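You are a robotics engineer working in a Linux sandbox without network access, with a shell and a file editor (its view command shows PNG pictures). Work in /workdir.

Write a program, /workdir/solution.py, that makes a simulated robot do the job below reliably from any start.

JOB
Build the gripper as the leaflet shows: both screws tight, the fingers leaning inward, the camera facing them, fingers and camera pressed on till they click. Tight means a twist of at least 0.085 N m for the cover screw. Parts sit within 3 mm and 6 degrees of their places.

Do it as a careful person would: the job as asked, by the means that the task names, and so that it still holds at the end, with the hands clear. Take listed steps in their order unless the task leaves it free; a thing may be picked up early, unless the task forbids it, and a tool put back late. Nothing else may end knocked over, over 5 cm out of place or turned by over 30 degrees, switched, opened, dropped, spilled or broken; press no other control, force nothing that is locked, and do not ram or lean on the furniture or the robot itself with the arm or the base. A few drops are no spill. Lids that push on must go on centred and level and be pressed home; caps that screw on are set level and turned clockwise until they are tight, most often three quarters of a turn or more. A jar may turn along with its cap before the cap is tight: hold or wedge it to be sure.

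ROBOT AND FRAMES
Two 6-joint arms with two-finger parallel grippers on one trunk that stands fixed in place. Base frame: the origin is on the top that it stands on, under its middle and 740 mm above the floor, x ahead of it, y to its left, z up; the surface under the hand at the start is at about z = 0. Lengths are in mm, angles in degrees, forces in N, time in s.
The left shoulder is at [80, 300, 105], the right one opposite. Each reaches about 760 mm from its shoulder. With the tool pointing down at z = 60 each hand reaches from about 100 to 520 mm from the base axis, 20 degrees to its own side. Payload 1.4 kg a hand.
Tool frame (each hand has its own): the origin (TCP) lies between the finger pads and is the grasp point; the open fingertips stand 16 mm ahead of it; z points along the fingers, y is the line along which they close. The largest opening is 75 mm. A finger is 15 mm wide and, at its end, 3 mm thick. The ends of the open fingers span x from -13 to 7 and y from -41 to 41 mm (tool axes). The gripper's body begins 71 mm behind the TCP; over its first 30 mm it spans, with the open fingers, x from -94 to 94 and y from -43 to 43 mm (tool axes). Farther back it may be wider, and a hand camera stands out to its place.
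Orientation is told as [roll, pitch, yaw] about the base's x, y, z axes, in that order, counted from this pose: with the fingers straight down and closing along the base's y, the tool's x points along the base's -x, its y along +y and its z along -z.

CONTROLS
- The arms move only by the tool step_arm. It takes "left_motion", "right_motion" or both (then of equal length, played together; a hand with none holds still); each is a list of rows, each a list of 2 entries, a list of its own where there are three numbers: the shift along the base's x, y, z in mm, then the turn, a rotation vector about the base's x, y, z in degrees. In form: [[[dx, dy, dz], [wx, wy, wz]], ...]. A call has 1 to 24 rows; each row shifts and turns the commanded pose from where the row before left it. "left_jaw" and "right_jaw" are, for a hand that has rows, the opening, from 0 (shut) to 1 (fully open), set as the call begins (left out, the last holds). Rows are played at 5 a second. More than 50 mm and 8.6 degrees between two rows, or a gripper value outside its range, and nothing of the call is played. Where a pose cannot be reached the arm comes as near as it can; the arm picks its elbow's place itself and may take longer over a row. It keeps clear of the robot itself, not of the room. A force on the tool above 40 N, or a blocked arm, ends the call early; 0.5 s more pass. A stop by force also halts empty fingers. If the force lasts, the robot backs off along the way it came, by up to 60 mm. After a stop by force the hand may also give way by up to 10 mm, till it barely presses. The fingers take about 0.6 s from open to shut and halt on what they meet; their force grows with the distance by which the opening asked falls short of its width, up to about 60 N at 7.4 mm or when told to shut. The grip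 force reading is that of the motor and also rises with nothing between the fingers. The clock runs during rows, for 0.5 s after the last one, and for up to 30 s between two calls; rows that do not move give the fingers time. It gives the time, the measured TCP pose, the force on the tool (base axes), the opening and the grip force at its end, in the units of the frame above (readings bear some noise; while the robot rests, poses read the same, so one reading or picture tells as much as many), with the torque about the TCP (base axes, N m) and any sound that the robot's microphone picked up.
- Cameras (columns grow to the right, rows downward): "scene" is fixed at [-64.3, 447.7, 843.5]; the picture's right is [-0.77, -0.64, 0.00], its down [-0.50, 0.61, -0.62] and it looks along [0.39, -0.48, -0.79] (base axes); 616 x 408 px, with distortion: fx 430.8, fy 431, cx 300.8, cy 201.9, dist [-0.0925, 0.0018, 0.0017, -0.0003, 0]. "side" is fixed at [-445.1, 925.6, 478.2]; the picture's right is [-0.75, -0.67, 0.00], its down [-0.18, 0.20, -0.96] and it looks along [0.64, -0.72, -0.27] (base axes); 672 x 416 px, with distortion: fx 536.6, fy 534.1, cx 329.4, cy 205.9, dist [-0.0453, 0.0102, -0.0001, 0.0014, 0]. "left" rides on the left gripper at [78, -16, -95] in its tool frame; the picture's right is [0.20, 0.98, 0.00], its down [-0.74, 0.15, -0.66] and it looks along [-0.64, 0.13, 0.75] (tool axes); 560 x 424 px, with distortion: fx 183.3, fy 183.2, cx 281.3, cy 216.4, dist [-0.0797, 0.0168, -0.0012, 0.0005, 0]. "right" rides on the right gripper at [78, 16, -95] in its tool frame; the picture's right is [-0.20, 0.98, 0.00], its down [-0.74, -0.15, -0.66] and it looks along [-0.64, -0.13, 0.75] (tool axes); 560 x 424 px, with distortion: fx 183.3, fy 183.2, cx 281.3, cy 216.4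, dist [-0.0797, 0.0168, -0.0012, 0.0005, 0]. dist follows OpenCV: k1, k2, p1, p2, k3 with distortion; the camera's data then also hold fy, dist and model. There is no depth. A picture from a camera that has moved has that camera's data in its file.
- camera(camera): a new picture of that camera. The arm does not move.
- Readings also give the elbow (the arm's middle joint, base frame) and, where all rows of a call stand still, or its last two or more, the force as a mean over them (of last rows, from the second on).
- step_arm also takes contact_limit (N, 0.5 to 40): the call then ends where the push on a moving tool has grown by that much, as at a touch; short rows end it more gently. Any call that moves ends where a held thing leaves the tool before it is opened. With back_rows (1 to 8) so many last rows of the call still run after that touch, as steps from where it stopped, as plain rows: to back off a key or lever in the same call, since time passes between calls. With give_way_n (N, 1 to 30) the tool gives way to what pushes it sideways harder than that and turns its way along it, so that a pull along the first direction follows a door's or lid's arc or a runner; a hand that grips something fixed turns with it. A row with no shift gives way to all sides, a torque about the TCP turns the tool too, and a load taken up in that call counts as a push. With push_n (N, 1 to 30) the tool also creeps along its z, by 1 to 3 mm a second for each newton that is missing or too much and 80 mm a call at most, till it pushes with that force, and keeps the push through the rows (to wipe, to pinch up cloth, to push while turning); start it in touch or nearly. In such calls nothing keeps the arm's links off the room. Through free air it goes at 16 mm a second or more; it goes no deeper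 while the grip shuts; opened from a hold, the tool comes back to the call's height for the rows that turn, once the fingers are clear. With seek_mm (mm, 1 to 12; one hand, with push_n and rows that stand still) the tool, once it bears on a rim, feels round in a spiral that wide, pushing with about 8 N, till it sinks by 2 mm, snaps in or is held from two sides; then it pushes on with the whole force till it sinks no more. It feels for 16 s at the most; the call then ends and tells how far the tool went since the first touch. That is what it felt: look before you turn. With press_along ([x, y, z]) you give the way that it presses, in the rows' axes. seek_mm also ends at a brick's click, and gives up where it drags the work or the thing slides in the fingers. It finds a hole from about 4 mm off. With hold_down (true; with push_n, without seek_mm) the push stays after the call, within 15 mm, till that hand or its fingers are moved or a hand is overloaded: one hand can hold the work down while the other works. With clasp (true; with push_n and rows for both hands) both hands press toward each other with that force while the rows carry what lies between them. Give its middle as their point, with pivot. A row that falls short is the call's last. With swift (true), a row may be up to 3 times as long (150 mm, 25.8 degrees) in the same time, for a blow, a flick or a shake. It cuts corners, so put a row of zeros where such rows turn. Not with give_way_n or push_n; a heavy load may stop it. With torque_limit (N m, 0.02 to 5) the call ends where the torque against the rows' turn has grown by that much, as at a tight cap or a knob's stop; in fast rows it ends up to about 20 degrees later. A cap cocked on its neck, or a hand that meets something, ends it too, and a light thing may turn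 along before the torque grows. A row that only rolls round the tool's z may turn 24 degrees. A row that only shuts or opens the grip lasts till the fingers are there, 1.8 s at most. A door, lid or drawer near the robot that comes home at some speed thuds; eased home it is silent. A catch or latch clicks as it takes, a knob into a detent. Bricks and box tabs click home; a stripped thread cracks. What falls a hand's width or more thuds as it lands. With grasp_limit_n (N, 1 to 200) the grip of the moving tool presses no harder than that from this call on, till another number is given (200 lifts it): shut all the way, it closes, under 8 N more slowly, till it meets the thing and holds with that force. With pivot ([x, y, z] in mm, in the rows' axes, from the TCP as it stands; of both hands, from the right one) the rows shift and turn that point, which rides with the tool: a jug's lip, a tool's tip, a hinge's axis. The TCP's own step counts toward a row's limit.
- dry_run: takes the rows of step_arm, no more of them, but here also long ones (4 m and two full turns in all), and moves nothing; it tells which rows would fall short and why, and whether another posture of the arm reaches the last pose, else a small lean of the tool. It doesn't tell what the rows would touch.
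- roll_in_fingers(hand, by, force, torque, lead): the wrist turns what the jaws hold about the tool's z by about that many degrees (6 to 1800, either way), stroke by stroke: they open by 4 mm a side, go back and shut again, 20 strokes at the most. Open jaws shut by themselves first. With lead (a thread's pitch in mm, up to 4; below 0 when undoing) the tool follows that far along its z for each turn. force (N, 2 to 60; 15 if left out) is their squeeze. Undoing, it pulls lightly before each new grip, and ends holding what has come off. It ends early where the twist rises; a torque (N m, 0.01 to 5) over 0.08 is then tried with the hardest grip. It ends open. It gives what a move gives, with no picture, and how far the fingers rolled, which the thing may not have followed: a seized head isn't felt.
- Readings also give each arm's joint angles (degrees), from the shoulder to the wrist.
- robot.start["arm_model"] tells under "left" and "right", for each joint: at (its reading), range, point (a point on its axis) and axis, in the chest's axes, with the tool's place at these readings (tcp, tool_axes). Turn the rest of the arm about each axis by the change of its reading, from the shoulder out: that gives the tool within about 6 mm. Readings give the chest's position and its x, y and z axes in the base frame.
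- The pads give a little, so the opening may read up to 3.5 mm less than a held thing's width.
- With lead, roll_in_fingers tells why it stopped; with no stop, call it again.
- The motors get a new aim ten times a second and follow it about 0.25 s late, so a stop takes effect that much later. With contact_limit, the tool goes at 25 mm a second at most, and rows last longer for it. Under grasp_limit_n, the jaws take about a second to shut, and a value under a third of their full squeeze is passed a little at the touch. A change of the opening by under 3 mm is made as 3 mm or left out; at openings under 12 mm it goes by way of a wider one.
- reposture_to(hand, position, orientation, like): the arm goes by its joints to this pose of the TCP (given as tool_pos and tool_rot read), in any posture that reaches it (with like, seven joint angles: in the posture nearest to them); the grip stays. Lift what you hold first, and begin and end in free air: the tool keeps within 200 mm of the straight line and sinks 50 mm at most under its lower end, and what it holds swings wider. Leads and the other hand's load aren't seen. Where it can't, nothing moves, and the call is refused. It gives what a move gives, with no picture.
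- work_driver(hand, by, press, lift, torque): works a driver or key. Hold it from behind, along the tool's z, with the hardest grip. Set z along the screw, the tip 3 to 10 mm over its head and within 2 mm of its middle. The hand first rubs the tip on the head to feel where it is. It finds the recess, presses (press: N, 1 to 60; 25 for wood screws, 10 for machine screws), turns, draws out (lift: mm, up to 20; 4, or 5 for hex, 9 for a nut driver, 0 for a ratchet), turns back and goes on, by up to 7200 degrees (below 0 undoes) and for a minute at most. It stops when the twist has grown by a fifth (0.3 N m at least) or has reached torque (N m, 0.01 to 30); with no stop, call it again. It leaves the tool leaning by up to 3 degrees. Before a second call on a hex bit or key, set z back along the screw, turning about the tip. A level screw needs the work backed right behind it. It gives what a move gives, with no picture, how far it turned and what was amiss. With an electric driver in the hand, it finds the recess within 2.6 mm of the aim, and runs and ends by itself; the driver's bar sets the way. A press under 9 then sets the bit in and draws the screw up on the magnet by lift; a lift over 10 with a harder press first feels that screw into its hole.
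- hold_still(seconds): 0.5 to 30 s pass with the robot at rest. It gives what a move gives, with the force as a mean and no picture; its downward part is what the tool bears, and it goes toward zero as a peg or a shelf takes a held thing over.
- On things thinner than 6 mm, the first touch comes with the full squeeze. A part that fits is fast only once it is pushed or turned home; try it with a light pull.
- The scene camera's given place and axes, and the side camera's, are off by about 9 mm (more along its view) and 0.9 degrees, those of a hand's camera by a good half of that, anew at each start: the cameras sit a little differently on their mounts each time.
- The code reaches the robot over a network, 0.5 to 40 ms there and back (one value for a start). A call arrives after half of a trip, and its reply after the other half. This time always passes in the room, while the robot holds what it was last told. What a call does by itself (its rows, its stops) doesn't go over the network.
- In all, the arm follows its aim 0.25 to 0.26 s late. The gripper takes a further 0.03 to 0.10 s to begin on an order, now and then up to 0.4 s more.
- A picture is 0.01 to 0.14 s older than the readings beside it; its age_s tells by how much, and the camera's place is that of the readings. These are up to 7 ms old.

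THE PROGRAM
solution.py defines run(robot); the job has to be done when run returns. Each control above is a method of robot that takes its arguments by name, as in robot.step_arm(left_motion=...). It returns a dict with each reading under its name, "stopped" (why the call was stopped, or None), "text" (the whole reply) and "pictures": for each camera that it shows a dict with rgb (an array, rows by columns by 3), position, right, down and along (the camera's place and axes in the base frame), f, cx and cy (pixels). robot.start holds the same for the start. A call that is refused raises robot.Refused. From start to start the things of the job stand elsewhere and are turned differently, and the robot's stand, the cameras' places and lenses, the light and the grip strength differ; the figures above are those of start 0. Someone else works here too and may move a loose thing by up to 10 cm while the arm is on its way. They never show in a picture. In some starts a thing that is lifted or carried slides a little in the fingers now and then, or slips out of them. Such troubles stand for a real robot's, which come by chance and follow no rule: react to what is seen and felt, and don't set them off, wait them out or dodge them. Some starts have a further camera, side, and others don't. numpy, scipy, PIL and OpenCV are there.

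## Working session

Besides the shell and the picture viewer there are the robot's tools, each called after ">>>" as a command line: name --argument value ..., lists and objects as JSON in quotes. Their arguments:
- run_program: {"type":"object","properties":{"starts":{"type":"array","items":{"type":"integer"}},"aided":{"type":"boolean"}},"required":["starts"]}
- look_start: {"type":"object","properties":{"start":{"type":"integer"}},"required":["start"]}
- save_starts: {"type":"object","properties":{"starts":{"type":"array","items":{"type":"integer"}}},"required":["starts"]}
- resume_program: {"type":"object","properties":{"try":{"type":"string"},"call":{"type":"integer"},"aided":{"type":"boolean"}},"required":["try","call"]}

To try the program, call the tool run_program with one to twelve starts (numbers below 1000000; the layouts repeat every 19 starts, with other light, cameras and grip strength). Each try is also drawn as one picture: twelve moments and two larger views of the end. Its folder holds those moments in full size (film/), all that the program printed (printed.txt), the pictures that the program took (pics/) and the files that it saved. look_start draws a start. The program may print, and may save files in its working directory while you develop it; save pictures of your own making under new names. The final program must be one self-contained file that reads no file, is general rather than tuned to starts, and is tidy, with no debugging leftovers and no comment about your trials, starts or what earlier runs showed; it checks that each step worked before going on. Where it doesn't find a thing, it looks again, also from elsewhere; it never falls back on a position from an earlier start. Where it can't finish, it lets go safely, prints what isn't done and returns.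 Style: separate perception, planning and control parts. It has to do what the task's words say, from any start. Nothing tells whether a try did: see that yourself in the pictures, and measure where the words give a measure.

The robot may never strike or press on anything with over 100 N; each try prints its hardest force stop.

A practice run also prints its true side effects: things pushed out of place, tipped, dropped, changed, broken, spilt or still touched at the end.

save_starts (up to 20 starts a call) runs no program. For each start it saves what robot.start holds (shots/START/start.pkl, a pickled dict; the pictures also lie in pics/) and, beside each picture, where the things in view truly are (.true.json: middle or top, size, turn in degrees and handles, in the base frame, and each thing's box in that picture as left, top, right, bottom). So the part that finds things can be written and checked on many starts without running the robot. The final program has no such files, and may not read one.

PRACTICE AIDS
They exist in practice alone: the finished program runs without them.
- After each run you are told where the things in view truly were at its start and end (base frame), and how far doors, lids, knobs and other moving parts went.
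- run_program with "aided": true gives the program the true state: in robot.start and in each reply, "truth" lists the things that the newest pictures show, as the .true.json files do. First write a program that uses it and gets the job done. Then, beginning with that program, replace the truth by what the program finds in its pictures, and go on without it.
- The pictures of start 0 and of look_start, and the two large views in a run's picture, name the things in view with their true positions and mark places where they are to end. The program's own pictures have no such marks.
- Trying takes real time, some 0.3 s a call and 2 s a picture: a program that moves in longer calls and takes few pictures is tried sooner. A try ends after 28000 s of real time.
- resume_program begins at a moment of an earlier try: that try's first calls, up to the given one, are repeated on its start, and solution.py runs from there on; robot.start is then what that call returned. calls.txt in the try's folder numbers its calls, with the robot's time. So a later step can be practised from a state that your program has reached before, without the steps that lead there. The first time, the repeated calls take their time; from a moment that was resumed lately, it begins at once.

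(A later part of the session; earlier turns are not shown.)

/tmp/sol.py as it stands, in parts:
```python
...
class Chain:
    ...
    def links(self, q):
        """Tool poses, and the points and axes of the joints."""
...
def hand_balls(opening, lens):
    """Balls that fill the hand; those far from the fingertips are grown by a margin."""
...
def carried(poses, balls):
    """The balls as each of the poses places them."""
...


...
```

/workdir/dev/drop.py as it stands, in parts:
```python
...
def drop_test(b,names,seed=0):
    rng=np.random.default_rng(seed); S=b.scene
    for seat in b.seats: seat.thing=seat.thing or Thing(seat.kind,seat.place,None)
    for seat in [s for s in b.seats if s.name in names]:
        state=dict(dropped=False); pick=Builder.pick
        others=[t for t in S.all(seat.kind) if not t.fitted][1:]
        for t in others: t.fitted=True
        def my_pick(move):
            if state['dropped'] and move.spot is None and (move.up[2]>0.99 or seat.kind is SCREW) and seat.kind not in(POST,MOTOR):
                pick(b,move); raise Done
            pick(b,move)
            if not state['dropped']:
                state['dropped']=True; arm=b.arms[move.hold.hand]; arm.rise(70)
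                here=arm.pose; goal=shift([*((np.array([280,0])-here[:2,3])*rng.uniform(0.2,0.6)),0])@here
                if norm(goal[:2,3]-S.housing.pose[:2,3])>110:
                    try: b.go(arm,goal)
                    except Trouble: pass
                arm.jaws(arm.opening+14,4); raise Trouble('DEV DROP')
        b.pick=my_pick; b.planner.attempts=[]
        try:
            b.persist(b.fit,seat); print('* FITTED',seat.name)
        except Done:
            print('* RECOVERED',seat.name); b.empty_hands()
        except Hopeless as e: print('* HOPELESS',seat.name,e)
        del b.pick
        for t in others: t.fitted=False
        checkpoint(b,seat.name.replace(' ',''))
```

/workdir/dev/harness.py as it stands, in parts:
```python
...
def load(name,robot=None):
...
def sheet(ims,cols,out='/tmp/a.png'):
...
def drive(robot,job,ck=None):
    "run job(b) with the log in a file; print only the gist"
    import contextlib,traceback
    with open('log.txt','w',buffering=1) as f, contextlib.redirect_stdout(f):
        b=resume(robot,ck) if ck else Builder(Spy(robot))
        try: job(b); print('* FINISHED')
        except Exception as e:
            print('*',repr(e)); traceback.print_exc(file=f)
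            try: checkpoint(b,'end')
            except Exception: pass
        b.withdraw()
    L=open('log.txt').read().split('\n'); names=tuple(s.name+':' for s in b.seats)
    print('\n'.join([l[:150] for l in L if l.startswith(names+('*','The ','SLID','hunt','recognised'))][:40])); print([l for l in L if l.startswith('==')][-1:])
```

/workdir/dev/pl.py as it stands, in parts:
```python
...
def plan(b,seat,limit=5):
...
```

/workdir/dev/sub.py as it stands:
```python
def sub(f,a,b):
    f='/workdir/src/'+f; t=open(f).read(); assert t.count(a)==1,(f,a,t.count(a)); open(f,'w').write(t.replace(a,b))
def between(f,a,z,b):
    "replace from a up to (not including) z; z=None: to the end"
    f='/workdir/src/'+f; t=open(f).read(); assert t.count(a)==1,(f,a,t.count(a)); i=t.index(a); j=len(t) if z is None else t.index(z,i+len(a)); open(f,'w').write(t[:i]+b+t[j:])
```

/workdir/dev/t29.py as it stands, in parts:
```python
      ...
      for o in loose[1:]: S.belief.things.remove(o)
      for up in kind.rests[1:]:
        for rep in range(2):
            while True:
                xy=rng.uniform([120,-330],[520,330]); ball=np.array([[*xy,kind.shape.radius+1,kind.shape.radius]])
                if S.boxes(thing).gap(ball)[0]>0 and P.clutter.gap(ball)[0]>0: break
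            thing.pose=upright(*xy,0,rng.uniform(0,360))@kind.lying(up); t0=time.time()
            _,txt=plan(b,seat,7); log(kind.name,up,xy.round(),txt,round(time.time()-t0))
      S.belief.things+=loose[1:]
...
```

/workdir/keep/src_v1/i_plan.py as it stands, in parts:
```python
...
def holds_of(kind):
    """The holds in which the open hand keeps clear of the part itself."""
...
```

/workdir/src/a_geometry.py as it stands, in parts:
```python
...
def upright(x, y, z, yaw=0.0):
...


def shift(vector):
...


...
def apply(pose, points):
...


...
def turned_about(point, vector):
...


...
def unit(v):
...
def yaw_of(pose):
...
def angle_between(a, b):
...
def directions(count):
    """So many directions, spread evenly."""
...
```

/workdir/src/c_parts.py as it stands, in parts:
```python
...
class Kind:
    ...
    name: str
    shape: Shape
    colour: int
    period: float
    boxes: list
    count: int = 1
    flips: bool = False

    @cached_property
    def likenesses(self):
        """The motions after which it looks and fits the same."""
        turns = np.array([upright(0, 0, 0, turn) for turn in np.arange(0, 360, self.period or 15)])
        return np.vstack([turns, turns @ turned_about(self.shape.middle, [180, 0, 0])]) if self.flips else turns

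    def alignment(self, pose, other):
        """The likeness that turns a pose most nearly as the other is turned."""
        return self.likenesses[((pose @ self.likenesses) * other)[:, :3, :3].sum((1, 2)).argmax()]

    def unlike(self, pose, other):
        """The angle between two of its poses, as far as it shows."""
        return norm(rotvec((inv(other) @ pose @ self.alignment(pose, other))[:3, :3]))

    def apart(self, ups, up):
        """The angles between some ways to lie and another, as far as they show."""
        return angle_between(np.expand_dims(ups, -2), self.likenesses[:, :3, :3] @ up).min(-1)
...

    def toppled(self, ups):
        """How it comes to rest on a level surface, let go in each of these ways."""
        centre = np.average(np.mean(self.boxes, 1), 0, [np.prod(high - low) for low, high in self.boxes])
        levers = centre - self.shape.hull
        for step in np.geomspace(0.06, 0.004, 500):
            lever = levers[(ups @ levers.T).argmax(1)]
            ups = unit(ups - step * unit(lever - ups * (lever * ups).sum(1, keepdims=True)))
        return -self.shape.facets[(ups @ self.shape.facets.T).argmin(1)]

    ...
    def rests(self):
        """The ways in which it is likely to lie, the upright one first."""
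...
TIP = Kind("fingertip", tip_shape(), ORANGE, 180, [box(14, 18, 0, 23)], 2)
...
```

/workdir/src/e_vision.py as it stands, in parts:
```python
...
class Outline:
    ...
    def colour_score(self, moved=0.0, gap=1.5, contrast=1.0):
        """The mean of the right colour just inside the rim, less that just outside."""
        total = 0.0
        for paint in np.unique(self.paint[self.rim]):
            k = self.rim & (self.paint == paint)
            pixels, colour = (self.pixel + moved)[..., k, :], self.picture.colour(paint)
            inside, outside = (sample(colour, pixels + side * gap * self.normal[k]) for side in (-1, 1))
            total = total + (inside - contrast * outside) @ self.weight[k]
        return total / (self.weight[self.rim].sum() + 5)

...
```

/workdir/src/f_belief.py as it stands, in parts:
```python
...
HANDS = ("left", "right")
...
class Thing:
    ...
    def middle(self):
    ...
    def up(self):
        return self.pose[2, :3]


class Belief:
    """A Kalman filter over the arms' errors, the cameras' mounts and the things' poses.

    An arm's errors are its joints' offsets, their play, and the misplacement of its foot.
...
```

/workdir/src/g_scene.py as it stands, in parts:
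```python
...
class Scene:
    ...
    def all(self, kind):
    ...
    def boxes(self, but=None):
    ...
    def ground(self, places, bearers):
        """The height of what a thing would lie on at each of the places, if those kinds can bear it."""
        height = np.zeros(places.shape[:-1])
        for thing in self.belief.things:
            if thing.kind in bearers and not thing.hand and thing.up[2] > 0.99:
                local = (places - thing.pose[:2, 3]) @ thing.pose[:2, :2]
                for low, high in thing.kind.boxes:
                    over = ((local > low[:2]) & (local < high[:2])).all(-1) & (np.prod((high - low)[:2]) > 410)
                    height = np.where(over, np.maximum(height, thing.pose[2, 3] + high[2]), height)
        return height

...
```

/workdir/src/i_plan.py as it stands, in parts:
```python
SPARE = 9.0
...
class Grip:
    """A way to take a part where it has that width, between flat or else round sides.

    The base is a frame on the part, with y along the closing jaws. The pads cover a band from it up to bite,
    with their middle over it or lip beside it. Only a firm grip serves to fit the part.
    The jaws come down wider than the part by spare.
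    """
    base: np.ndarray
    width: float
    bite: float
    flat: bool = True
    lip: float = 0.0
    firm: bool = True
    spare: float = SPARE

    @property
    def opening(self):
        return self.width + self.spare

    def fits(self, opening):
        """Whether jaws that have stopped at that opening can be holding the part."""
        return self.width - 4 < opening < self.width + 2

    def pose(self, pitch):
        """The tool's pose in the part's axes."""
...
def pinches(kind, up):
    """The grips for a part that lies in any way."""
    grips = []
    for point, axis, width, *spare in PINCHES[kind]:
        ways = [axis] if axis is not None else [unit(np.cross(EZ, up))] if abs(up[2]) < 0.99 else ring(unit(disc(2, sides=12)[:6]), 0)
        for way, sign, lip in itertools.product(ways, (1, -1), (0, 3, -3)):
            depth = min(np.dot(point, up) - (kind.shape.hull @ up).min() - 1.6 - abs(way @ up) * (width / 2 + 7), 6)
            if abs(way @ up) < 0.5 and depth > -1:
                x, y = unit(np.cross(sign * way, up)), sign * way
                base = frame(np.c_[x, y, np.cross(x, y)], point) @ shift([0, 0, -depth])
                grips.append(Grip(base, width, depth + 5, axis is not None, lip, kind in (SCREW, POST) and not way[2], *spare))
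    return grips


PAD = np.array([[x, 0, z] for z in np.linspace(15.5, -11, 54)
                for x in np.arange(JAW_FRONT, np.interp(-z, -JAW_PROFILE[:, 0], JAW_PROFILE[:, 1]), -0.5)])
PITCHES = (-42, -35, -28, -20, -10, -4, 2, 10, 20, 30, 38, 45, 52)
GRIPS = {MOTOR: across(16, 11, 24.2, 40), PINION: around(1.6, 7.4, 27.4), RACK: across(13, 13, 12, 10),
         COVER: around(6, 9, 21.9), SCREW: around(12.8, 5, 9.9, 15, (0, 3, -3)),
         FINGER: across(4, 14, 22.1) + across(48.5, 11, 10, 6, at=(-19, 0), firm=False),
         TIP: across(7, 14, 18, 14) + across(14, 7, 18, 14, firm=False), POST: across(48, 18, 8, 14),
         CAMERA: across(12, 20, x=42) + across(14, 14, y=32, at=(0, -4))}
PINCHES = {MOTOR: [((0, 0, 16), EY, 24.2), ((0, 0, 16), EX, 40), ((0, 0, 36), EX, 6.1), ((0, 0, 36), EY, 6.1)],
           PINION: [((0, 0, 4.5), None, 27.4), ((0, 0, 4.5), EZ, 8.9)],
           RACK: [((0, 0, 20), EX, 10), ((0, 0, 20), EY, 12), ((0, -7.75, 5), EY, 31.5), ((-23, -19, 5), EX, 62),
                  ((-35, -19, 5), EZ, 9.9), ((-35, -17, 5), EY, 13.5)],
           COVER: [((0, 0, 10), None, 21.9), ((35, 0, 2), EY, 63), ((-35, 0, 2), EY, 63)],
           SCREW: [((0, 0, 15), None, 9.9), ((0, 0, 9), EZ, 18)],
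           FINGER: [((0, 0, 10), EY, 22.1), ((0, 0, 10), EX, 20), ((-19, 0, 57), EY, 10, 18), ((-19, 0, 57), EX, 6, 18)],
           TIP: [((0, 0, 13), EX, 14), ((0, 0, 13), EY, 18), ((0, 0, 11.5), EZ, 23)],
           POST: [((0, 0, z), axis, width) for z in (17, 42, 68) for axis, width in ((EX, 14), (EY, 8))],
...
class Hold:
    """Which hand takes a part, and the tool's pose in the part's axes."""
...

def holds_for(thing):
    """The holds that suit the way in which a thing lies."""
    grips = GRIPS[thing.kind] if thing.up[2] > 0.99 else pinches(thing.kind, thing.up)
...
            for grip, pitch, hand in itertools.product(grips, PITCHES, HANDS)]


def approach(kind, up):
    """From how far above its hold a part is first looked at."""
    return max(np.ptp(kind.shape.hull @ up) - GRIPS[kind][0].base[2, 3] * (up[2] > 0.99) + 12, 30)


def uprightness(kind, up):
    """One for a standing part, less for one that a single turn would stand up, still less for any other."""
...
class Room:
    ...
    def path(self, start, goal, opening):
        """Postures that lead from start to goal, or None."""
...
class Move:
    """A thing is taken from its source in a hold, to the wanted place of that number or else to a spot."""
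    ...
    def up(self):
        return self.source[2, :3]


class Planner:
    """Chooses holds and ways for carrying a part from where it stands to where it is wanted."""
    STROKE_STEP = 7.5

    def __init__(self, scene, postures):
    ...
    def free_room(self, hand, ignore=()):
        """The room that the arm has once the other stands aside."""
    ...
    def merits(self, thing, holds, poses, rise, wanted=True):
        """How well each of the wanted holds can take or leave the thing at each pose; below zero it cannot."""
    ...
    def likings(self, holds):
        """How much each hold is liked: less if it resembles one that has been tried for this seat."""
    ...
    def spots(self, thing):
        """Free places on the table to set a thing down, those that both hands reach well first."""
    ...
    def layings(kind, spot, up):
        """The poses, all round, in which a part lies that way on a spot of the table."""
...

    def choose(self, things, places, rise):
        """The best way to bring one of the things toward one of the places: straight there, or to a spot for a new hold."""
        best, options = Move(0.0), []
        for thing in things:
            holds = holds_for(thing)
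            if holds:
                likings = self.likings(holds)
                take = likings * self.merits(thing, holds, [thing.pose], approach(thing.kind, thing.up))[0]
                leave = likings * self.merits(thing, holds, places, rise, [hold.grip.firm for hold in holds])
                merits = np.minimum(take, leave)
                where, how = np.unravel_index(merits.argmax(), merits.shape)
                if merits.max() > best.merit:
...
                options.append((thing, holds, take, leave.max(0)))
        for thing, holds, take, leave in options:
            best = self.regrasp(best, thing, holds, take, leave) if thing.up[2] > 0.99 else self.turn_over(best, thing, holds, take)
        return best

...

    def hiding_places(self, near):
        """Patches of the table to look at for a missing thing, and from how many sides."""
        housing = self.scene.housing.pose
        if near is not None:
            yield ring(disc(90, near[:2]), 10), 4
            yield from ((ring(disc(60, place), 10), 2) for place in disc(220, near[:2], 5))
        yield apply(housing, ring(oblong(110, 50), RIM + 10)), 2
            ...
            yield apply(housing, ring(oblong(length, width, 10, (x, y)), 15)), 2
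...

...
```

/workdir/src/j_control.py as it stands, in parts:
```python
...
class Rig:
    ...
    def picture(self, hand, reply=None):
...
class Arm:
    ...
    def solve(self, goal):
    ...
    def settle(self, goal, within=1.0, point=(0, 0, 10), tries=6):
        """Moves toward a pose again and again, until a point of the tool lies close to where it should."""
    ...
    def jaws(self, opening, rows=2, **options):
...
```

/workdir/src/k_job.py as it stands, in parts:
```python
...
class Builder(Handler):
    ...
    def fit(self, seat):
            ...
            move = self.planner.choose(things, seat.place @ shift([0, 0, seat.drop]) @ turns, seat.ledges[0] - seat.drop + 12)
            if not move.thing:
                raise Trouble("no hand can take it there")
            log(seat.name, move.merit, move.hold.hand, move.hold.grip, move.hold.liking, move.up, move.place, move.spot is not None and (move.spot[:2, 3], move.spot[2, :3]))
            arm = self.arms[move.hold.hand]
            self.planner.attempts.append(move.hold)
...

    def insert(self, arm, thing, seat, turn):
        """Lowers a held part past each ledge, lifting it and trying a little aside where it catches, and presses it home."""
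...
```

```bash
cd /workdir/runs/038_start5; cut -c1-200 log.txt | grep -v '^tried\|^relaxed\|^twists\|^inspect\|^  !' | sed 's/\.00//g' | sed -n '1,34p;/== firstfinger:/,$p'; cat /tmp/p1.txt | grep -c . ; grep '!!!\|???' /tmp/p1.txt | sed 's/\.00//g'
```

```text
motor 0.70 left G(-90,w40,lip0) 0.90 [-0 -0 1] 1 False
over (0.84,0.78) False T[-0.2 -1.0 -0.0 y0 t0/0]
lifted [-0.01 -0.27 0.09 -0.19 0.04 0.03] (0.72) 39 T[-0.7 -1.5 -0.5 y0 t0/0]
motor: DEV DROP
The motor has slipped out of the fingers.
hunt motor [511.77 60.83 10] 4 ((0.61,(511,63,1)),(0.26,(389,17,22)),(0.18,(287,-173,40)),(0,(366,208,0)))
recognised motor 0.64 True [-0 -0.01 1] [510.16 61.86 19.26]
examined True T[-0.8 -0.5 -0.5 y-0 t0/1]
motor 0.35 left G(-90,w40,lip0) 0.90 [-0 -0.01 1] 1 False
over (0.81,0.75) False T[-0.3 -0.3 -0.3 y-1 t0/1]
lifted [0.01 -0.56 -0.49 -0.14 0 0.01] (0.69) 39 T[-0.8 -1.0 -0.4 y-1 t0/1]
motor: the left arm fell short: stopped in row 7 (left hand): the held thing left the tool; the commanded pose is now the measured one
The motor has slipped out of the fingers.
hunt motor [483.71 74.57 10] 4 ((0.30,(290,-175,37)),(0.20,(181,10,17)),(0.16,(528,-199,14)),(0.07,(411,-82,38)))
recognised motor 0.07 False [0.03 -1 0] [273.89 -196.31 14.72]
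examined False T[198.1 368.1 -9.1 y-48 t90/150]
recognised motor 0.09 False [0.48 0 -0.88] [190.11 0.94 16.40]
examined False T[291.4 191.0 -4.9 y-5 t90/89]
hunt motor [606 74.57 10] 6 ((0.43,(485,186,7)),(0.22,(182,10,17)),(0.17,(551,-235,38)),(0.10,(361,273,12)))
recognised motor 0.50 True [0.01 -1 0.01] [481.34 185.27 12.15]
examined True T[0.7 -1.2 -1.0 y0 t90/90]
motor 0.04 left G(-90,w40,lip0) 0.64 [0.01 1 0] None ([217.81 120.14],[0.01 0.64 0.77])
over (0.87,0.73) False T[0.8 -1.2 -1.0 y-0 t90/90]
SLID 1.01 1.37 [-3.99 0.09 3.04 0.13 2.62 0.12]
lifted [-0.07 -0.71 1.58 2.63 -0.03 -0.02] (0.92) 39.40 T[-0.2 -1.1 0.8 y0 t90/92]
motor: the left arm fell short: stopped in row 19 (left hand): the held thing left the tool; the commanded pose is now the measured one
The motor has slipped out of the fingers.
hunt motor [218.09 118.76 10] 4 ((0.53,(232,116,13)),(0.19,(87,226,8)),(0.10,(-33,-102,11)),(0.10,(31,18,37)))
recognised motor 0.54 True [-0.01 -1 -0.03] [251.62 121.72 12.70]
examined True T[-1.3 0.9 -0.9 y-1 t90/93]
motor 0.02 right G(-90,w40,lip0) 0.78 [-0.01 -1 -0.05] None ([230 101],[0 -1 0])
over (0.91,0.54) False T[-0.9 -0.7 -0.9 y-1 t90/93]
SLID 1.14 1.35 [-3.19 0.17 4.19 0.67 -1.57 0.41]
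lifted [-0.33 2.91 3.65 1.52 0.67 -0.62] (0.90) 39 T[-2.4 -1.6 2.1 y1 t90/91]
== firstfinger: call 496, t=1004.9 real 1129 cpu 112 wait {'step_arm': 791.9, 'camera': 145.3}
first fingertip 0.68 right G(-90,w14,lip0) 0.68 [0 0 1] 1 False
first fingertip: it is not where it was
hunt fingertip [548.78 -190.87 10] 4 ((0.76,(612,-175,1)),(0,(315,-38,0)))
recognised fingertip 0.81 True [-0 -0 1] [610.87 -175.75 14]
examined True T[-1.6 0.6 -2.2 y1 t0/0]
first fingertip: no hand can take it there
first fingertip: no hand can take it there
first fingertip: no hand can take it there
first fingertip: no hand can take it there
first fingertip: no hand can take it there
first fingertip: no hand can take it there
first fingertip: no hand can take it there
first fingertip: no hand can take it there
first fingertip: no hand can take it there
first fingertip: no hand can take it there
first fingertip: no hand can take it there
* HOPELESS first fingertip the first fingertip could not be fitted
== firstfingertip: call 522, t=1061.2 real 1193 cpu 121 wait {'step_arm': 835.5, 'camera': 156.9}
camera post 0.68 left G(0,w8,lip0) 0.68 [-0 -0 1] 0 False
over (None,0.66) False T[-0.5 0.8 0.2 y-0 t0/0]
lifted [-0.71 0.02 -0.62 -0.01 0.25 -0.02] (0.79) 7 T[-0.4 0.1 -0.2 y-0 t0/0]
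camera post: DEV DROP
The camera post has slipped out of the fingers.
* ValueError('operands could not be broadcast together with shapes (17,17) (4,1) ')
Traceback (most recent call last):
  File "/workdir/dev/harness.py", line 95, in drive
    try: job(b); print('* FINISHED')
         ~~~^^^
  File "solution.py", line 4, in <lambda>
    drive(robot,lambda b:drop_test(b,['motor','first slide','first screw','first finger','first fingertip','camera post']),'/workdir/runs/037_start5/ck_stock.pkl')
                         ~~~~~~~~~^^^^^^^^^^^^^^^^^^^^^^^^^^^^^^^^^^^^^^^^^^^^^^^^^^^^^^^^^^^^^^^^^^^^^^^^^^^^^^^^^^^^^^^^
  File "/workdir/dev/drop.py", line 24, in drop_test
    b.persist(b.fit,seat); print('* FITTED',seat.name)
    ~~~~~~~~~^^^^^^^^^^^^
  File "/workdir/src/k_job.py", line 285, in persist
    return step(seat)
  File "/workdir/src/k_job.py", line 304, in fit
    things = self.loose(seat.kind)
  File "/workdir/src/k_job.py", line 295, in loose
    self.recover()
    ~~~~~~~~~~~~^^
  File "/workdir/src/k_job.py", line 155, in recover
    self.hunt(*self.lost.pop(0))
    ~~~~~~~~~^^^^^^^^^^^^^^^^^^^
  File "/workdir/src/k_job.py", line 136, in hunt
    suspects = self.scene.suspects(kind, pictures[-8:], cleared)
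  File "/workdir/src/g_scene.py", line 283, in suspects
    found = [self.identify(kind, place, pictures, kind.rests, doubts) for place in places[:20 if kind is SCREW else 5]]
             ~~~~~~~~~~~~~^^^^^^^^^^^^^^^^^^^^^^^^^^^^^^^^^^^^^^^^^^^
  File "/workdir/src/g_scene.py", line 192, in identify
    guesses = self.guesses(kind, poses, reach, views, others)
  File "/workdir/src/g_scene.py", line 161, in guesses
    total = total + (score + cv2.dilate(score, np.ones((3, 3)))) / 2
            ~~~~~~^~~~~~~~~~~~~~~~~~~~~~~~~~~~~~~~~~~~~~~~~~~~~~~~~~
ValueError: operands could not be broadcast together with shapes (17,17) (4,1) 
180
fingertip [-0 -0 -1] [264 93] 1finger:l0.06>(20:90)r0.02>l0.02>r0.02>l0.02>l0.02>r0.02>??? 21
camera [-1 0 0] [150 305] camera:!!! 0
camera [0.62 0.78 0] [174 -300] camera:!!! 0
toothed slide [-1 -0 -0] [164 -292] 1slide:!!! 0
screw [0.55 -0.82 0.19] [303 111] 1screw:!!! 1
finger [0.96 0 0.29] [167 309] 1finger:!!! 0
fingertip [-0 -0 -1] [224 -51] 1finger:l0.07>(30:90)r0.02>l0.02>r0.02>l0.02>l0.01>r0.01>??? 40
fingertip [-0 -0 -1] [380 298] 1finger:l0.07>(30:90)r0.02>l0.02>r0.02>l0.02>l0.01>r0.01>??? 35
camera [0 0.82 0.58] [503 -218] camera:!!! 0
motor [-1 -0 -0] [414 -255] motor:!!! 0
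pinion [-0.87 0.50 -0] [488 -194] pinion:!!! 0
finger [-0.85 -0 -0.53] [495 -247] 1finger:!!! 0
finger [-0 0.99 -0.11] [286 229] 1finger:l0.02>l0.02>l0.01>l0.01>l0.01>l0.01>l0.01>??? 6
finger [-0 0.99 -0.11] [256 178] 1finger:!!! 0
fingertip [-0 -1 -0] [505 -240] 1finger:r0.02>r0.02>l0.02>l0.02>r0.01>l0.01>r0.01>??? 13
fingertip [-0 -0 -1] [228 -78] 1finger:r0.06>(40:90)r0.02>l0.02>r0.02>l0.02>l0.01>r0.01>??? 14
camera [0 0.82 0.58] [364 40] camera:!!! 0
camera [-0 1 -0] [131 222] camera:!!! 0
```

```bash
cd /workdir/dev; cat > t31.py <<'EOF'
from pl import *
n,b=load('../runs/038_start5/ck_firstfingertip.pkl'); S=b.scene; P=b.planner
th=max(S.all(TIP),key=lambda t:t.pose[0,3]); print(th.pose,th.fitted); holds=holds_for(th)
def tk(): return P.merits(th,holds,[th.pose],approach(TIP,th.up))[0]
print(tk().max()); C=P.clutter; P.clutter=None; t=tk(); print(t.max(),(t>0).sum()); P.clutter=C
H=C.height; im=cv2.applyColorMap(np.clip(H*255/340,0,255).astype(np.uint8),cv2.COLORMAP_JET)[...,::-1]
im=cv2.resize(im,None,fx=5,fy=5,interpolation=cv2.INTER_NEAREST).copy()
for t in S.belief.things:
    p=(t.middle[:2]-C.CORNER[:2])/10*5+2; cv2.circle(im,(int(p[1]),int(p[0])),3,(255,255,255),-1)
sheet([im[::-1,::-1].copy(),cv2.resize(b.picture.rgb.astype(np.uint8),None,fx=1.3,fy=1.3)],2)
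EOF
OMP_NUM_THREADS=1 python t31.py
```

```text
[[   0.32   -0.95   -0.    610.6 ]
 [   0.95    0.32    0.   -175.66]
 [  -0.     -0.      1.      2.72]
 [   0.      0.      0.      1.  ]] False
-1.0
1.0 11
```

View /tmp/a.png

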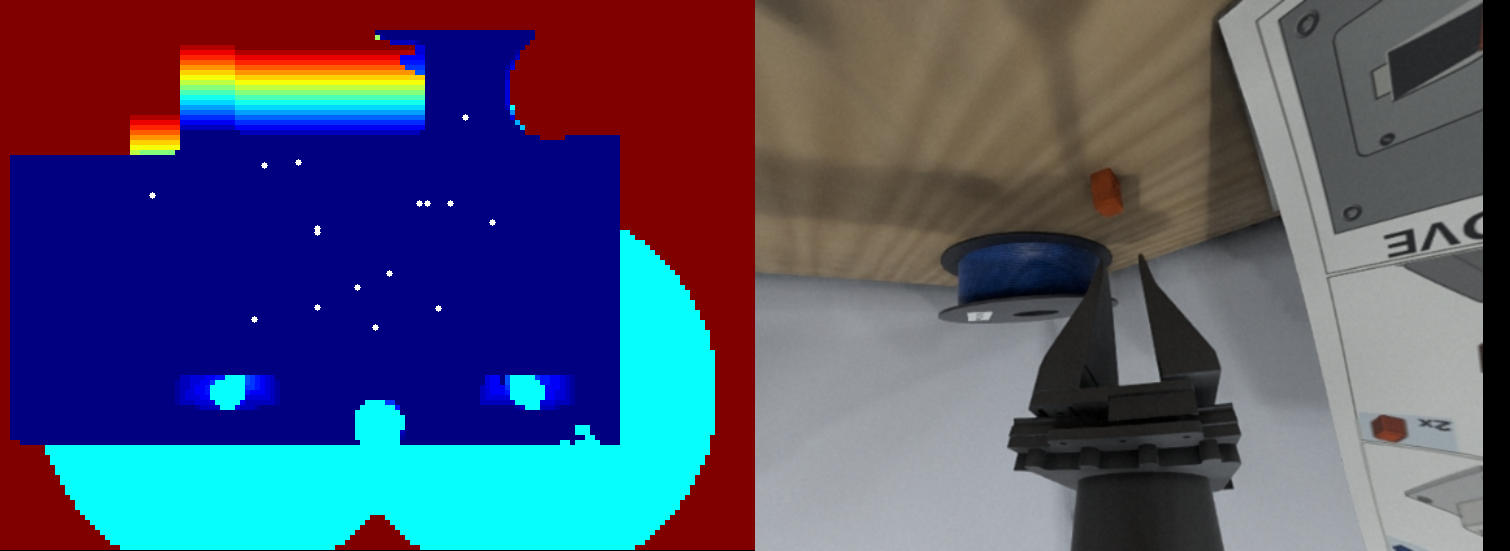

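```bash
cd /workdir/dev; cat > t31.py <<'EOF'
from pl import *
n,b=load('../runs/038_start5/ck_firstfingertip.pkl'); S=b.scene; P=b.planner
th=max(S.all(TIP),key=lambda t:t.pose[0,3]); holds=holds_for(th)
def tk(): return P.merits(th,holds,[th.pose],approach(TIP,th.up))[0]
C=P.clutter; P.clutter=None; t=tk(); P.clutter=C
for k in np.flatnonzero(t>0):
    h=holds[k]; room=P.free_room(h.hand,[th]); T=th.pose@h.pose; q,sp=room.arm.solve(T); B=carried(room.arm.links(q)[0],hand_balls(h.grip.opening,room.lens))[0]; g=C.gap(B)
    log(h.hand,h.grip,T[:3,2],t[k],q[0],g.min(),B[g.argmin()])
for k,h in enumerate(holds):
    if h.hand=='right' and h.grip.firm and abs(yaw_of(th.pose@h.grip.base)+18)<10:
        room=P.free_room(h.hand,[th]); T=th.pose@h.pose; q,sp=room.arm.solve(T); log(T[:3,2],q[0],sp,room.gap(q,h.grip.opening))
print(room.arm.low,room.arm.high)
EOF
OMP_NUM_THREADS=1 python t31.py | sed 's/\.00//g'
```

```text
right G(0,w18,lip0) [0.20 0.58 -0.79] 1 [6.44 57.51 44.37 56.78 55.76 -60.72] -9.87 [584.91 -248.78 191.13 40.15]
right G(0,w18,lip0) [0.23 0.67 -0.71] 1 [4.51 53.19 55.03 47.31 49.10 -60.27] -19.47 [578.57 -267.61 180.38 40.15]
right G(180,w18,lip0) [0.19 0.54 -0.82] 0.71 [0.84 53.95 61.74 48.18 56.96 111.90] -37.90 [567.95 -299.48 143.01 40.15]
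right G(180,w18,lip0) [0.15 0.44 -0.88] 0.70 [2.35 55.60 54.88 55.73 63.69 112.04] -32.95 [572.71 -285.20 159.31 40.15]
right G(180,w18,lip0) [0.11 0.32 -0.94] 0.65 [4.11 58.96 44.90 65.11 71.29 112.59] -32.74 [612.45 -281.24 79.16 22.74]
right G(0,w18,lip0) [0.20 0.58 -0.79] 1 [6.37 57.59 42.63 58.49 55.73 -60.80] -10.24 [584.66 -249.44 198.13 40.15]
right G(0,w18,lip0) [0.23 0.67 -0.71] 1 [4.38 52.94 53.89 48.81 49.05 -60.43] -20.24 [578.15 -268.75 187.39 40.15]
right G(180,w18,lip0) [0.22 0.63 -0.74] 0.67 [-0.49 52.74 66.67 41.95 50.22 112.34] -35.95 [570.34 -292.88 109.39 38.70]
right G(180,w18,lip0) [0.19 0.54 -0.82] 0.75 [0.46 53.31 61.29 49.50 56.88 111.46] -36.96 [566.81 -302.73 150.02 40.15]
right G(180,w18,lip0) [0.15 0.44 -0.88] 0.75 [1.73 54.81 54.74 56.96 63.58 111.36] -36.66 [570.82 -290.66 166.32 40.15]
right G(180,w18,lip0) [0.11 0.32 -0.94] 0.69 [3.65 58.37 44.41 66.33 71.23 112.11] -32.74 [611.02 -285.36 86.17 22.74]
[-0.63 0.21 -0.75] [6.63 70.60 37 83.55 73.31 21.41] [-99] [-55.09]
[-0.54 0.18 -0.82] [7.23 69.28 37 83.45 75.33 22.74] [-99] [-47.56]
[-0.44 0.15 -0.89] [7.86 67.90 37 83.33 77.63 24.06] [-99] [-39.58]
[-0.32 0.11 -0.94] [8.61 66.29 37 83.13 80.61 25.48] [-99] [-30.16]
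[-0.16 0.05 -0.99] [9.74 64.25 37 81.99 84.82 27.13] [-99] [-18.81]
[-0.06 0.02 -1] [10.52 63.12 37 78.11 87.63 27.98] [-99] [-23.39]
[0.04 -0.01 -1] [11.37 62.14 37 74.10 90.59 28.71] [-99] [-29.01]
[0.17 -0.06 -0.98] [12.60 61.06 37 68.81 94.76 29.43] [-99] [-25.37]
[0.33 -0.11 -0.94] [14.30 65.81 23.50 70.30 100.30 29.90] [-99] [-8.61]
[0.48 -0.16 -0.86] [16.15 51.70 53.99 45.84 106.15 29.67] [33.99] [1.42]
[0.59 -0.20 -0.79] [17.69 44.23 70.18 30.30 110.95 28.76] [50.18] [1.69]
[0.67 -0.23 -0.70] [19.04 39.82 81.20 17.53 115.17 27.35] [61.20] [-16.84]
[0.75 -0.26 -0.61] [20.36 36.92 90.47 4.69 119.28 25.25] [58.72] [-24.31]
[-148.  -88.   20.  -88.    2. -118.] [173. 118. 175.  88. 178. 118.]
```

```bash
cd /workdir/dev; cat > t31.py <<'EOF'
from pl import *
n,b=load('../runs/038_start5/ck_firstfingertip.pkl'); S=b.scene; P=b.planner
th=max(S.all(TIP),key=lambda t:t.pose[0,3]); holds=holds_for(th)
for k,h in enumerate(holds):
    if h.hand=='right' and h.grip.firm and abs(yaw_of(th.pose@h.grip.base)+18)<10 and .4<(th.pose@h.pose)[0,2]<.6:
        room=P.free_room(h.hand,[th]); T=th.pose@h.pose
        for z in (0,8,15,30):
            q,sp=room.arm.solve(shift([0,0,z])@T); log(z,q[0],sp,room.gap(q,h.grip.opening))
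        B=carried(room.arm.links(q)[0],hand_balls(h.grip.opening,room.lens))[0]; g=room.boxes.gap(B); log(B[g.argmin()],g.min(), room.arm.links(q)[1][0])
log([(t.kind.name,t.middle) for t in S.belief.things])
EOF
OMP_NUM_THREADS=1 python t31.py | sed 's/\.00//g'
```

```text
0 [16.15 51.70 53.99 45.84 106.15 29.67] [33.99] [1.42]
8 [16.14 51.68 52.20 47.64 106.15 29.66] [32.20] [-2.54]
15 [16.14 51.74 50.50 49.28 106.14 29.66] [30.50] [-4.22]
30 [16.12 52.17 46.31 53.04 106.14 29.65] [26.31] [-4.33]
[480.28 -113.85 104.72 27.34] -4.33 [[71.76 -300.61 60.29] [90.51 -294.88 101.38] [291.29 -236.39 262.53] [532.56 -167.50 289.03] [597.60 -149.34 239.31] [580.17 -165.01 191.73]]
0 [17.69 44.23 70.18 30.30 110.95 28.76] [50.18] [1.69]
8 [17.68 43.89 68.93 31.89 110.95 28.76] [48.93] [5.12]
15 [17.67 43.64 67.76 33.31 110.95 28.75] [47.76] [4.64]
30 [17.66 43.25 65.01 36.44 110.94 28.74] [45.01] [-3.43]
[474.62 -111.98 84.46 27.34] -3.43 [[71.76 -300.61 60.29] [90.36 -294.37 101.38] [263.22 -238.47 292.94] [503.47 -163.20 276.36] [573.14 -141.62 234.99] [562.03 -158.87 186.08]]
((housing,[389.31 120.81 32.98]),(tool holder,[438.06 -83.15 12.97]),(key,[439.53 -144.93 102.98]),(camera post,[438.65 -98.27 46.76]),(cover,[455.45 450.25 7.98]),(toothed slide,[206.54 246.82 13.98]),(camera,[401.72 -229.79 16.98]),(fingertip,[298.54 -23.75 11.50]),(pinion,[515.84 227.18 4.42]),(finger,[191.38 4.52 29.97]),(screw,[521.82 159.45 8.97]),(motor,[380.25 120.74 43.53]),(toothed slide,[230.01 120.56 14]),(screw,[270.30 41.24 9]),(finger,[229.94 -120.43 30]),(fingertip,[610.56 -175.62 14.22]))
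```

```bash
cd /workdir/dev; python - <<'EOF'
from sub import *
sub('e_vision.py','''        total = 0.0
        for paint in''','''        total = np.zeros(np.shape(moved)[:-2])
        for paint in''')
sub('i_plan.py','''    The jaws come down wider than the part by spare.
''','''    The jaws come down wider than the part by spare, and may stop narrower by slack.
''')
sub('i_plan.py','''    spare: float = SPARE
''','''    spare: float = SPARE
    slack: float = 4.0
''')
sub('i_plan.py','return self.width - 4 < opening','return self.width - self.slack < opening')
sub('i_plan.py','''    return grips


PAD =''','''    return grips


def grabs(kind, up):
    """Grips from all sides, however the part may turn in the jaws as they shut."""
    grips, lying = [], kind.lying(up)
    points, centre = apply(lying, kind.shape.point), apply(lying, kind.centre)
    depth = min(centre[2] - 1.6, 4)
    for yaw in range(0, 360, 15):
        base = upright(*centre[:2], centre[2] - depth, yaw)
        x, y, _ = apply(inv(base), points).T
        y = y[np.abs(x) < 14]
        if len(y) and np.ptp(y) < 62:
            base = inv(lying) @ base @ shift([0, (y.min() + y.max()) / 2, 0])
            grips.append(Grip(base, np.ptp(y), depth + 5, firm=False, slack=np.ptp(y) - 2.5))
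    return grips


PAD =''')
between('i_plan.py','def holds_for(thing):','\n\n\ndef approach','''def holds_of(grips):
    return [Hold(hand, grip, grip.pose(pitch), (1 - abs(pitch - 12) / 80) * (1 - abs(grip.lip) / 15) * (1 if grip.firm else 0.8))
            for grip, pitch, hand in itertools.product(grips, PITCHES, HANDS)]''')
sub('c_parts.py','''    def toppled(self, ups):
        """How it comes to rest on a level surface, let go in each of these ways."""
        centre = np.average(np.mean(self.boxes, 1), 0, [np.prod(high - low) for low, high in self.boxes])
        levers = centre - self.shape.hull
''','''    @cached_property
    def centre(self):
        """Its centre of gravity."""
        return np.average(np.mean(self.boxes, 1), 0, [np.prod(high - low) for low, high in self.boxes])

    def toppled(self, ups):
        """How it comes to rest on a level surface, let go in each of these ways."""
        levers = self.centre - self.shape.hull
''')
between('i_plan.py','    def choose(self','    def hiding_places','''    def takings(self, thing, holds):
        return self.likings(holds) * self.merits(thing, holds, [thing.pose], approach(thing.kind, thing.up))[0]

    def choose(self, things, places, rise):
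        """The best way to bring one of the things toward one of the places: straight there, or to a spot for a new hold."""
        best, options = Move(0.0), []
        for thing in things:
            holds = holds_of(GRIPS[thing.kind] if thing.standing else pinches(thing.kind, thing.up))
            if holds:
                take = self.takings(thing, holds)
                leave = self.likings(holds) * self.merits(thing, holds, places, rise, [hold.grip.firm for hold in holds])
                merits = np.minimum(take, leave)
                where, how = np.unravel_index(merits.argmax(), merits.shape)
                if merits.max() > best.merit:
                    best = Move(merits.max(), thing, thing.pose, holds[how], place=where)
                options.append((thing, holds, take, leave.max(0)))
        for thing, holds, take, leave in options:
            if not thing.standing:
                best, leave = self.turn_over(best, thing, holds, take, leave)
            best = self.regrasp(best, thing, holds, take, leave)
        for thing in things:
            best = best if best.thing else self.shunt(best, thing)
        return best

    def regrasp(self, best, thing, holds, take, leave):
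        """A better move, if there is one, that leaves a thing where a hold that leads on can take it."""
        up = EZ if thing.standing else thing.up
        for spot in self.spots(thing)[::2][:12]:
            if best.merit >= 0.33 * min(take.max(), leave.max()):
                break
            poses = self.layings(thing.kind, spot, up)
            there = self.merits(thing, holds, poses, approach(thing.kind, up), (take > 0) | (leave > 0))
            best = best.or_better(0.4 * np.minimum(np.minimum(take, there), (there * np.maximum(leave, 0)).max(1, keepdims=True)),
                                  thing, holds, poses)
        return best

    def turn_over(self, best, thing, holds, take, leave):
        """A better move, if there is one, that lets a fallen thing topple more nearly upright; and what each hold is worth for that."""
        kind, now = thing.kind, uprightness(thing.kind, thing.up)
        axes = {tuple(hold.pose[:3, 1].round(2) * sign + 0.0) for hold in holds for sign in (1, -1)}
        ups = np.array([*kind.rests, *(rot(unit(axis) * turn) @ thing.up for axis in sorted(axes) for turn in range(10, 140, 10))])
        ends = kind.toppled(ups)
        sure = np.mean([angle_between(kind.toppled(unit(ups + 0.12 * way)), ends) < 25 for way in directions(8)], 0)
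        gains = np.array([uprightness(kind, end) for end in ends])
        gains *= np.where(gains > now, 1, 0.05 * (kind.apart(ends, thing.up) > 25))
        worths = 0.4 * gains * (1 - angle_between(ups, ends) / 100) * sure ** 3
        for k, spot in itertools.product(np.argsort(-worths, kind="stable"), self.spots(thing)[::3][:4]):
            if max(best.merit, 0.3 * leave.max()) < 0.8 * worths[k] * take.max():
                poses = self.layings(kind, spot, ups[k])
                there = self.merits(thing, holds, poses, approach(kind, ups[k]))
                best = best.or_better(worths[k] * np.minimum(take, there), thing, holds, poses)
                leave = np.maximum(leave, worths[k] * self.likings(holds) * there.max(0))
        return best, leave

    def shunt(self, best, thing):
        """A move, if there is any, that gets a thing out of a tight corner."""
        holds = holds_of(grabs(thing.kind, thing.up))
        take = self.takings(thing, holds) if holds else np.zeros(1)
        for spot in self.spots(thing)[::2]:
            if best.merit < 0.5 * take.max() and norm(spot - thing.middle[:2]) > 60:
                poses = self.layings(thing.kind, spot, thing.up)
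                there = self.merits(thing, holds, poses, approach(thing.kind, thing.up), take > 0)
                best = best.or_better(np.minimum(take, there), thing, holds, poses)
        return best

''')
sub('i_plan.py','''        return self.source[2, :3]
''','''        return self.source[2, :3]

    def or_better(self, merits, thing, holds, spots):
        """This move, or a better one from a table of merits by spots and holds."""
        where, how = np.unravel_index(merits.argmax(), merits.shape)
        return Move(merits.max(), thing, thing.pose, holds[how], spot=spots[where]) if merits.max() > self.merit else self
''')
sub('f_belief.py','''        return self.pose[2, :3]
''','''        return self.pose[2, :3]

    @property
    def standing(self):
        return self.up[2] > 0.99
''')
sub('g_scene.py','not thing.hand and thing.up[2] > 0.99:','not thing.hand and thing.standing:')
sub('k_job.py','''            if not move.thing:
                raise Trouble''','''            if not move.thing:
                for thing in things:
                    thing.clear = False
                raise Trouble''')
s=open('t29.py').read()
s=s.replace("_,txt=plan(b,seat,7); log(kind.name,up,xy.round(),txt,round(time.time()-t0))","_,txt=plan(b,seat,7); log(kind.name,up,xy.round(),txt,round(time.time()-t0))").replace("for up in kind.rests[1:]:","for up in kind.rests:").replace("range(2)","range(1)").replace("[120,-330],[520,330]","[120,-380],[570,380]")
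open('t29.py','w').write(s)
EOF
cat > t31.py <<'EOF'
from pl import *
n,b=load('../runs/038_start5/ck_firstfingertip.pkl'); S=b.scene; P=b.planner
th=min(S.all(TIP),key=lambda t:t.pose[0,3]); th.fitted=True
print(plan(b,b.seats[9])[1])
EOF
OMP_NUM_THREADS=1 python t31.py; for k in 1 2; do (OMP_NUM_THREADS=1 timeout 550 sh -c "for a in 0 13 6 3; do python t29.py \$((a+$k)) $k; done" > /tmp/p$k.txt 2>&1 &) ; done; sleep 500; cat /tmp/p1.txt /tmp/p2.txt | wc -l;  grep -h '!!!\|???\|Error' /tmp/p[12].txt | sed 's/\.00//g'; awk '$NF>25' /tmp/p[12].txt | sed 's/\.00//g'
```

```text
1finger:r0.62>l0.95
47
screw [0 0 1] [554 -266] 1screw:!!! 2
pinion [-0.26 0.97 -0] [245 -258] pinion:r0.06>(30:0)r0.83 54
cover [0 0 -1] [217 106] cover:r0.06>(70:0)l0.90 32
screw [-0 0 -1] [523 -59] 1screw:r0.06>(41:79)r0.60 182
motor [0.52 0 -0.86] [405 355] motor:l0.04>(29:90)r0.20>(20:0)r0.71 34
toothed slide [0.38 -0.93 -0] [432 -122] 1slide:r0.05>l0.16>(45:0)r0.97 26
toothed slide [-1 -0 -0] [436 -33] 1slide:l0.12>(60:0)r0.97 43
screw [-0 0 -1] [430 42] 1screw:r0.06>(41:79)r0.23>(7:79)r0.60 227
```

```bash
cd /workdir/dev; pkill -f t29.py; python - <<'EOF'
from sub import *
between('i_plan.py','        for k, spot in itertools.product(np.argsort(-worths','        return best, leave','''        spots, likings = self.spots(thing)[::3][:4], self.likings(holds)
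        for k in np.argsort(-worths, kind="stable"):
            for spot in spots:
                if max(best.merit, 0.3 * leave.max()) >= 0.8 * worths[k] * take.max():
                    break
                poses = self.layings(kind, spot, ups[k])
                there = self.merits(thing, holds, poses, approach(kind, ups[k]), np.abs(closings @ ups[k]) < 0.15)
                best = best.or_better(worths[k] * np.minimum(take, there), thing, holds, poses)
                leave = np.maximum(leave, worths[k] * likings * there.max(0))
                if there.max() < 0:
                    break
''')
sub('i_plan.py','''        axes = {tuple(hold.pose[:3, 1].round(2) * sign + 0.0) for hold in holds for sign in (1, -1)}
        ups = np.array([*kind.rests, *(rot(unit(axis) * turn) @ thing.up for axis in sorted(axes) for turn in range(10, 140, 10))])
''','''        closings = np.array([hold.pose[:3, 1] for hold in holds])
        axes = unit(np.unique(closings.round(2) + 0.0, axis=0))
        ups = np.array([*kind.rests, *(rot(axis * turn) @ thing.up for axis in axes for turn in range(10, 140, 10))])
''')
EOF
for k in 1 2; do (OMP_NUM_THREADS=1 timeout 1500 sh -c "for a in 0 13 6 3; do python t29.py \$((a+$k)) $k; done" > /tmp/p$k.txt 2>&1 &) ; done
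cat > ../solution.py <<'EOF'
import sys; sys.path.insert(0,'/workdir/dev')
from drop import *
def run(robot):
    drive(robot,lambda b:drop_test(b,['camera post','first fingertip','camera','pinion','cover','first screw','first slide'],1),'/workdir/runs/037_start5/ck_stock.pkl')
EOF
python - <<'EOF'
s=open('/workdir/dev/drop.py').read()
s=s.replace("for seat in [s for s in b.seats if s.name in names]:","for seat in [s for n in names for s in b.seats if s.name==n]:")
s=s.replace("""                arm.jaws(arm.opening+14,4); raise""","""                try: arm.settle(turned_about(arm.pose[:3,3],arm.pose[:3,1]*rng.choice([-1,1])*25+arm.pose[:3,0]*rng.choice([-1,1])*20)@arm.pose,5,tries=1)
                except Trouble: pass
                arm.jaws(arm.opening+14,4); raise""")
s=s.replace("except Hopeless as e: print('* HOPELESS',seat.name,e)","except Exception as e:\n            print('* HOPELESS',seat.name,repr(e)); import traceback; traceback.print_exc(file=sys.stdout)")
open('/workdir/dev/drop.py','w').write(s)
s=open('/workdir/dev/harness.py').read()
s=s.replace("('*','The ','SLID','hunt','recognised'))][:40]","('*',))][:30]")
open('/workdir/dev/harness.py','w').write(s)
EOF
```

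```text
(no output)
```

>>> resume_program --try "037_start5" --call 48 --aided true

```text
start 5: the program ran to its end; ended at 1861 s after 815 calls; force stops 0; side effects: none; picture: runs/039_start5/film.png
truly, at the start (base frame, mm): gripper motor middle [513.0, 58.0, 19.0], turned -103.0 degrees; drive pinion middle [516.0, 225.0, 5.0], turned 94.0 degrees; toothed slide middle [207.0, 246.0, 14.0], turned -34.0 degrees; toothed slide middle [466.0, 228.0, 14.0], turned -83.0 degrees; slotted cover middle [458.0, 448.0, 8.0], turned 86.0 degrees; fingertip middle [547.0, -190.0, 12.0], turned -90.0 degrees; fingertip middle [298.0, -24.0, 12.0], turned 150.0 degrees; camera post middle [438.0, -99.0, 47.0], turned -88.0 degrees; cover screw middle [255.0, -34.0, 9.0], turned 178.0 degrees; cover screw middle [522.0, 158.0, 9.0], turned 130.0 degrees; gripper finger middle [191.0, 4.0, 30.0], turned -113.0 degrees; gripper finger middle [281.0, -192.0, 30.0], turned 98.0 degrees; wrist camera middle [401.0, -229.0, 17.0], turned -139.0 degrees; t-handle hex key middle [440.0, -146.0, 57.0], turned -88.0 degrees; tool holder middle [438.0, -84.0, 13.0], turned -88.0 degrees; filament spool middle [665.0, -350.0, 31.0], turned -71.0 degrees
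truly, at the end (base frame, mm): gripper motor middle [513.0, 58.0, 19.0], turned -103.0 degrees; drive pinion middle [270.0, 119.0, 5.0], turned 89.0 degrees; toothed slide middle [207.0, 246.0, 14.0], turned -34.0 degrees; toothed slide middle [350.0, -81.0, 14.0], turned 120.0 degrees; slotted cover middle [191.0, -119.0, 8.0], turned 30.0 degrees; fingertip middle [269.0, 41.0, 12.0], turned 180.0 degrees; fingertip middle [298.0, -24.0, 12.0], turned 150.0 degrees; camera post middle [371.0, -55.0, 43.0], turned -83.0 degrees; cover screw middle [270.0, -2.0, 4.0], turned 52.0 degrees; gripper finger middle [191.0, 4.0, 30.0], turned -113.0 degrees; gripper finger middle [275.0, -225.0, 12.0], turned 108.0 degrees; wrist camera middle [191.0, 119.0, 17.0], turned -1.0 degrees; t-handle hex key middle [438.0, -146.0, 57.0], turned -88.0 degrees; tool holder middle [436.0, -84.0, 13.0], turned -88.0 degrees; filament spool middle [665.0, -350.0, 31.0], turned -71.0 degrees; parts bin middle [655.0, 470.0, 63.0], turned -90.0 degrees
camera post: DEV DROP
camera post: no hand can take it there
camera post: no hand can take it there
camera post: no hand can take it there
camera post: no hand can take it there
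camera post: no hand can take it there
camera post: no hand can take it there
camera post: no hand can take it there
camera post: no hand can take it there
camera post: no hand can take it there
camera post: no hand can take it there
camera post: no hand can take it there
* HOPELESS camera post Hopeless('the camera post could not be fitted')
first fingertip: it is not where it was
first fingertip: DEV DROP
* RECOVERED first fingertip
camera: DEV DROP
* RECOVERED camera
pinion: DEV DROP
* RECOVERED pinion
cover: DEV DROP
* RECOVERED cover
first screw: DEV DROP
* RECOVERED first screw
first slide: the left arm fell short: stopped in row 4 (left hand): the held thing left the tool; the commanded pose is now the measured one
* RECOVERED first slide
* FINISHED
["== firstslide: call 861, t=1854.3 real 2598 cpu 297 wait {'step_arm': 1967.8, 'camera': 299.0}"]
```

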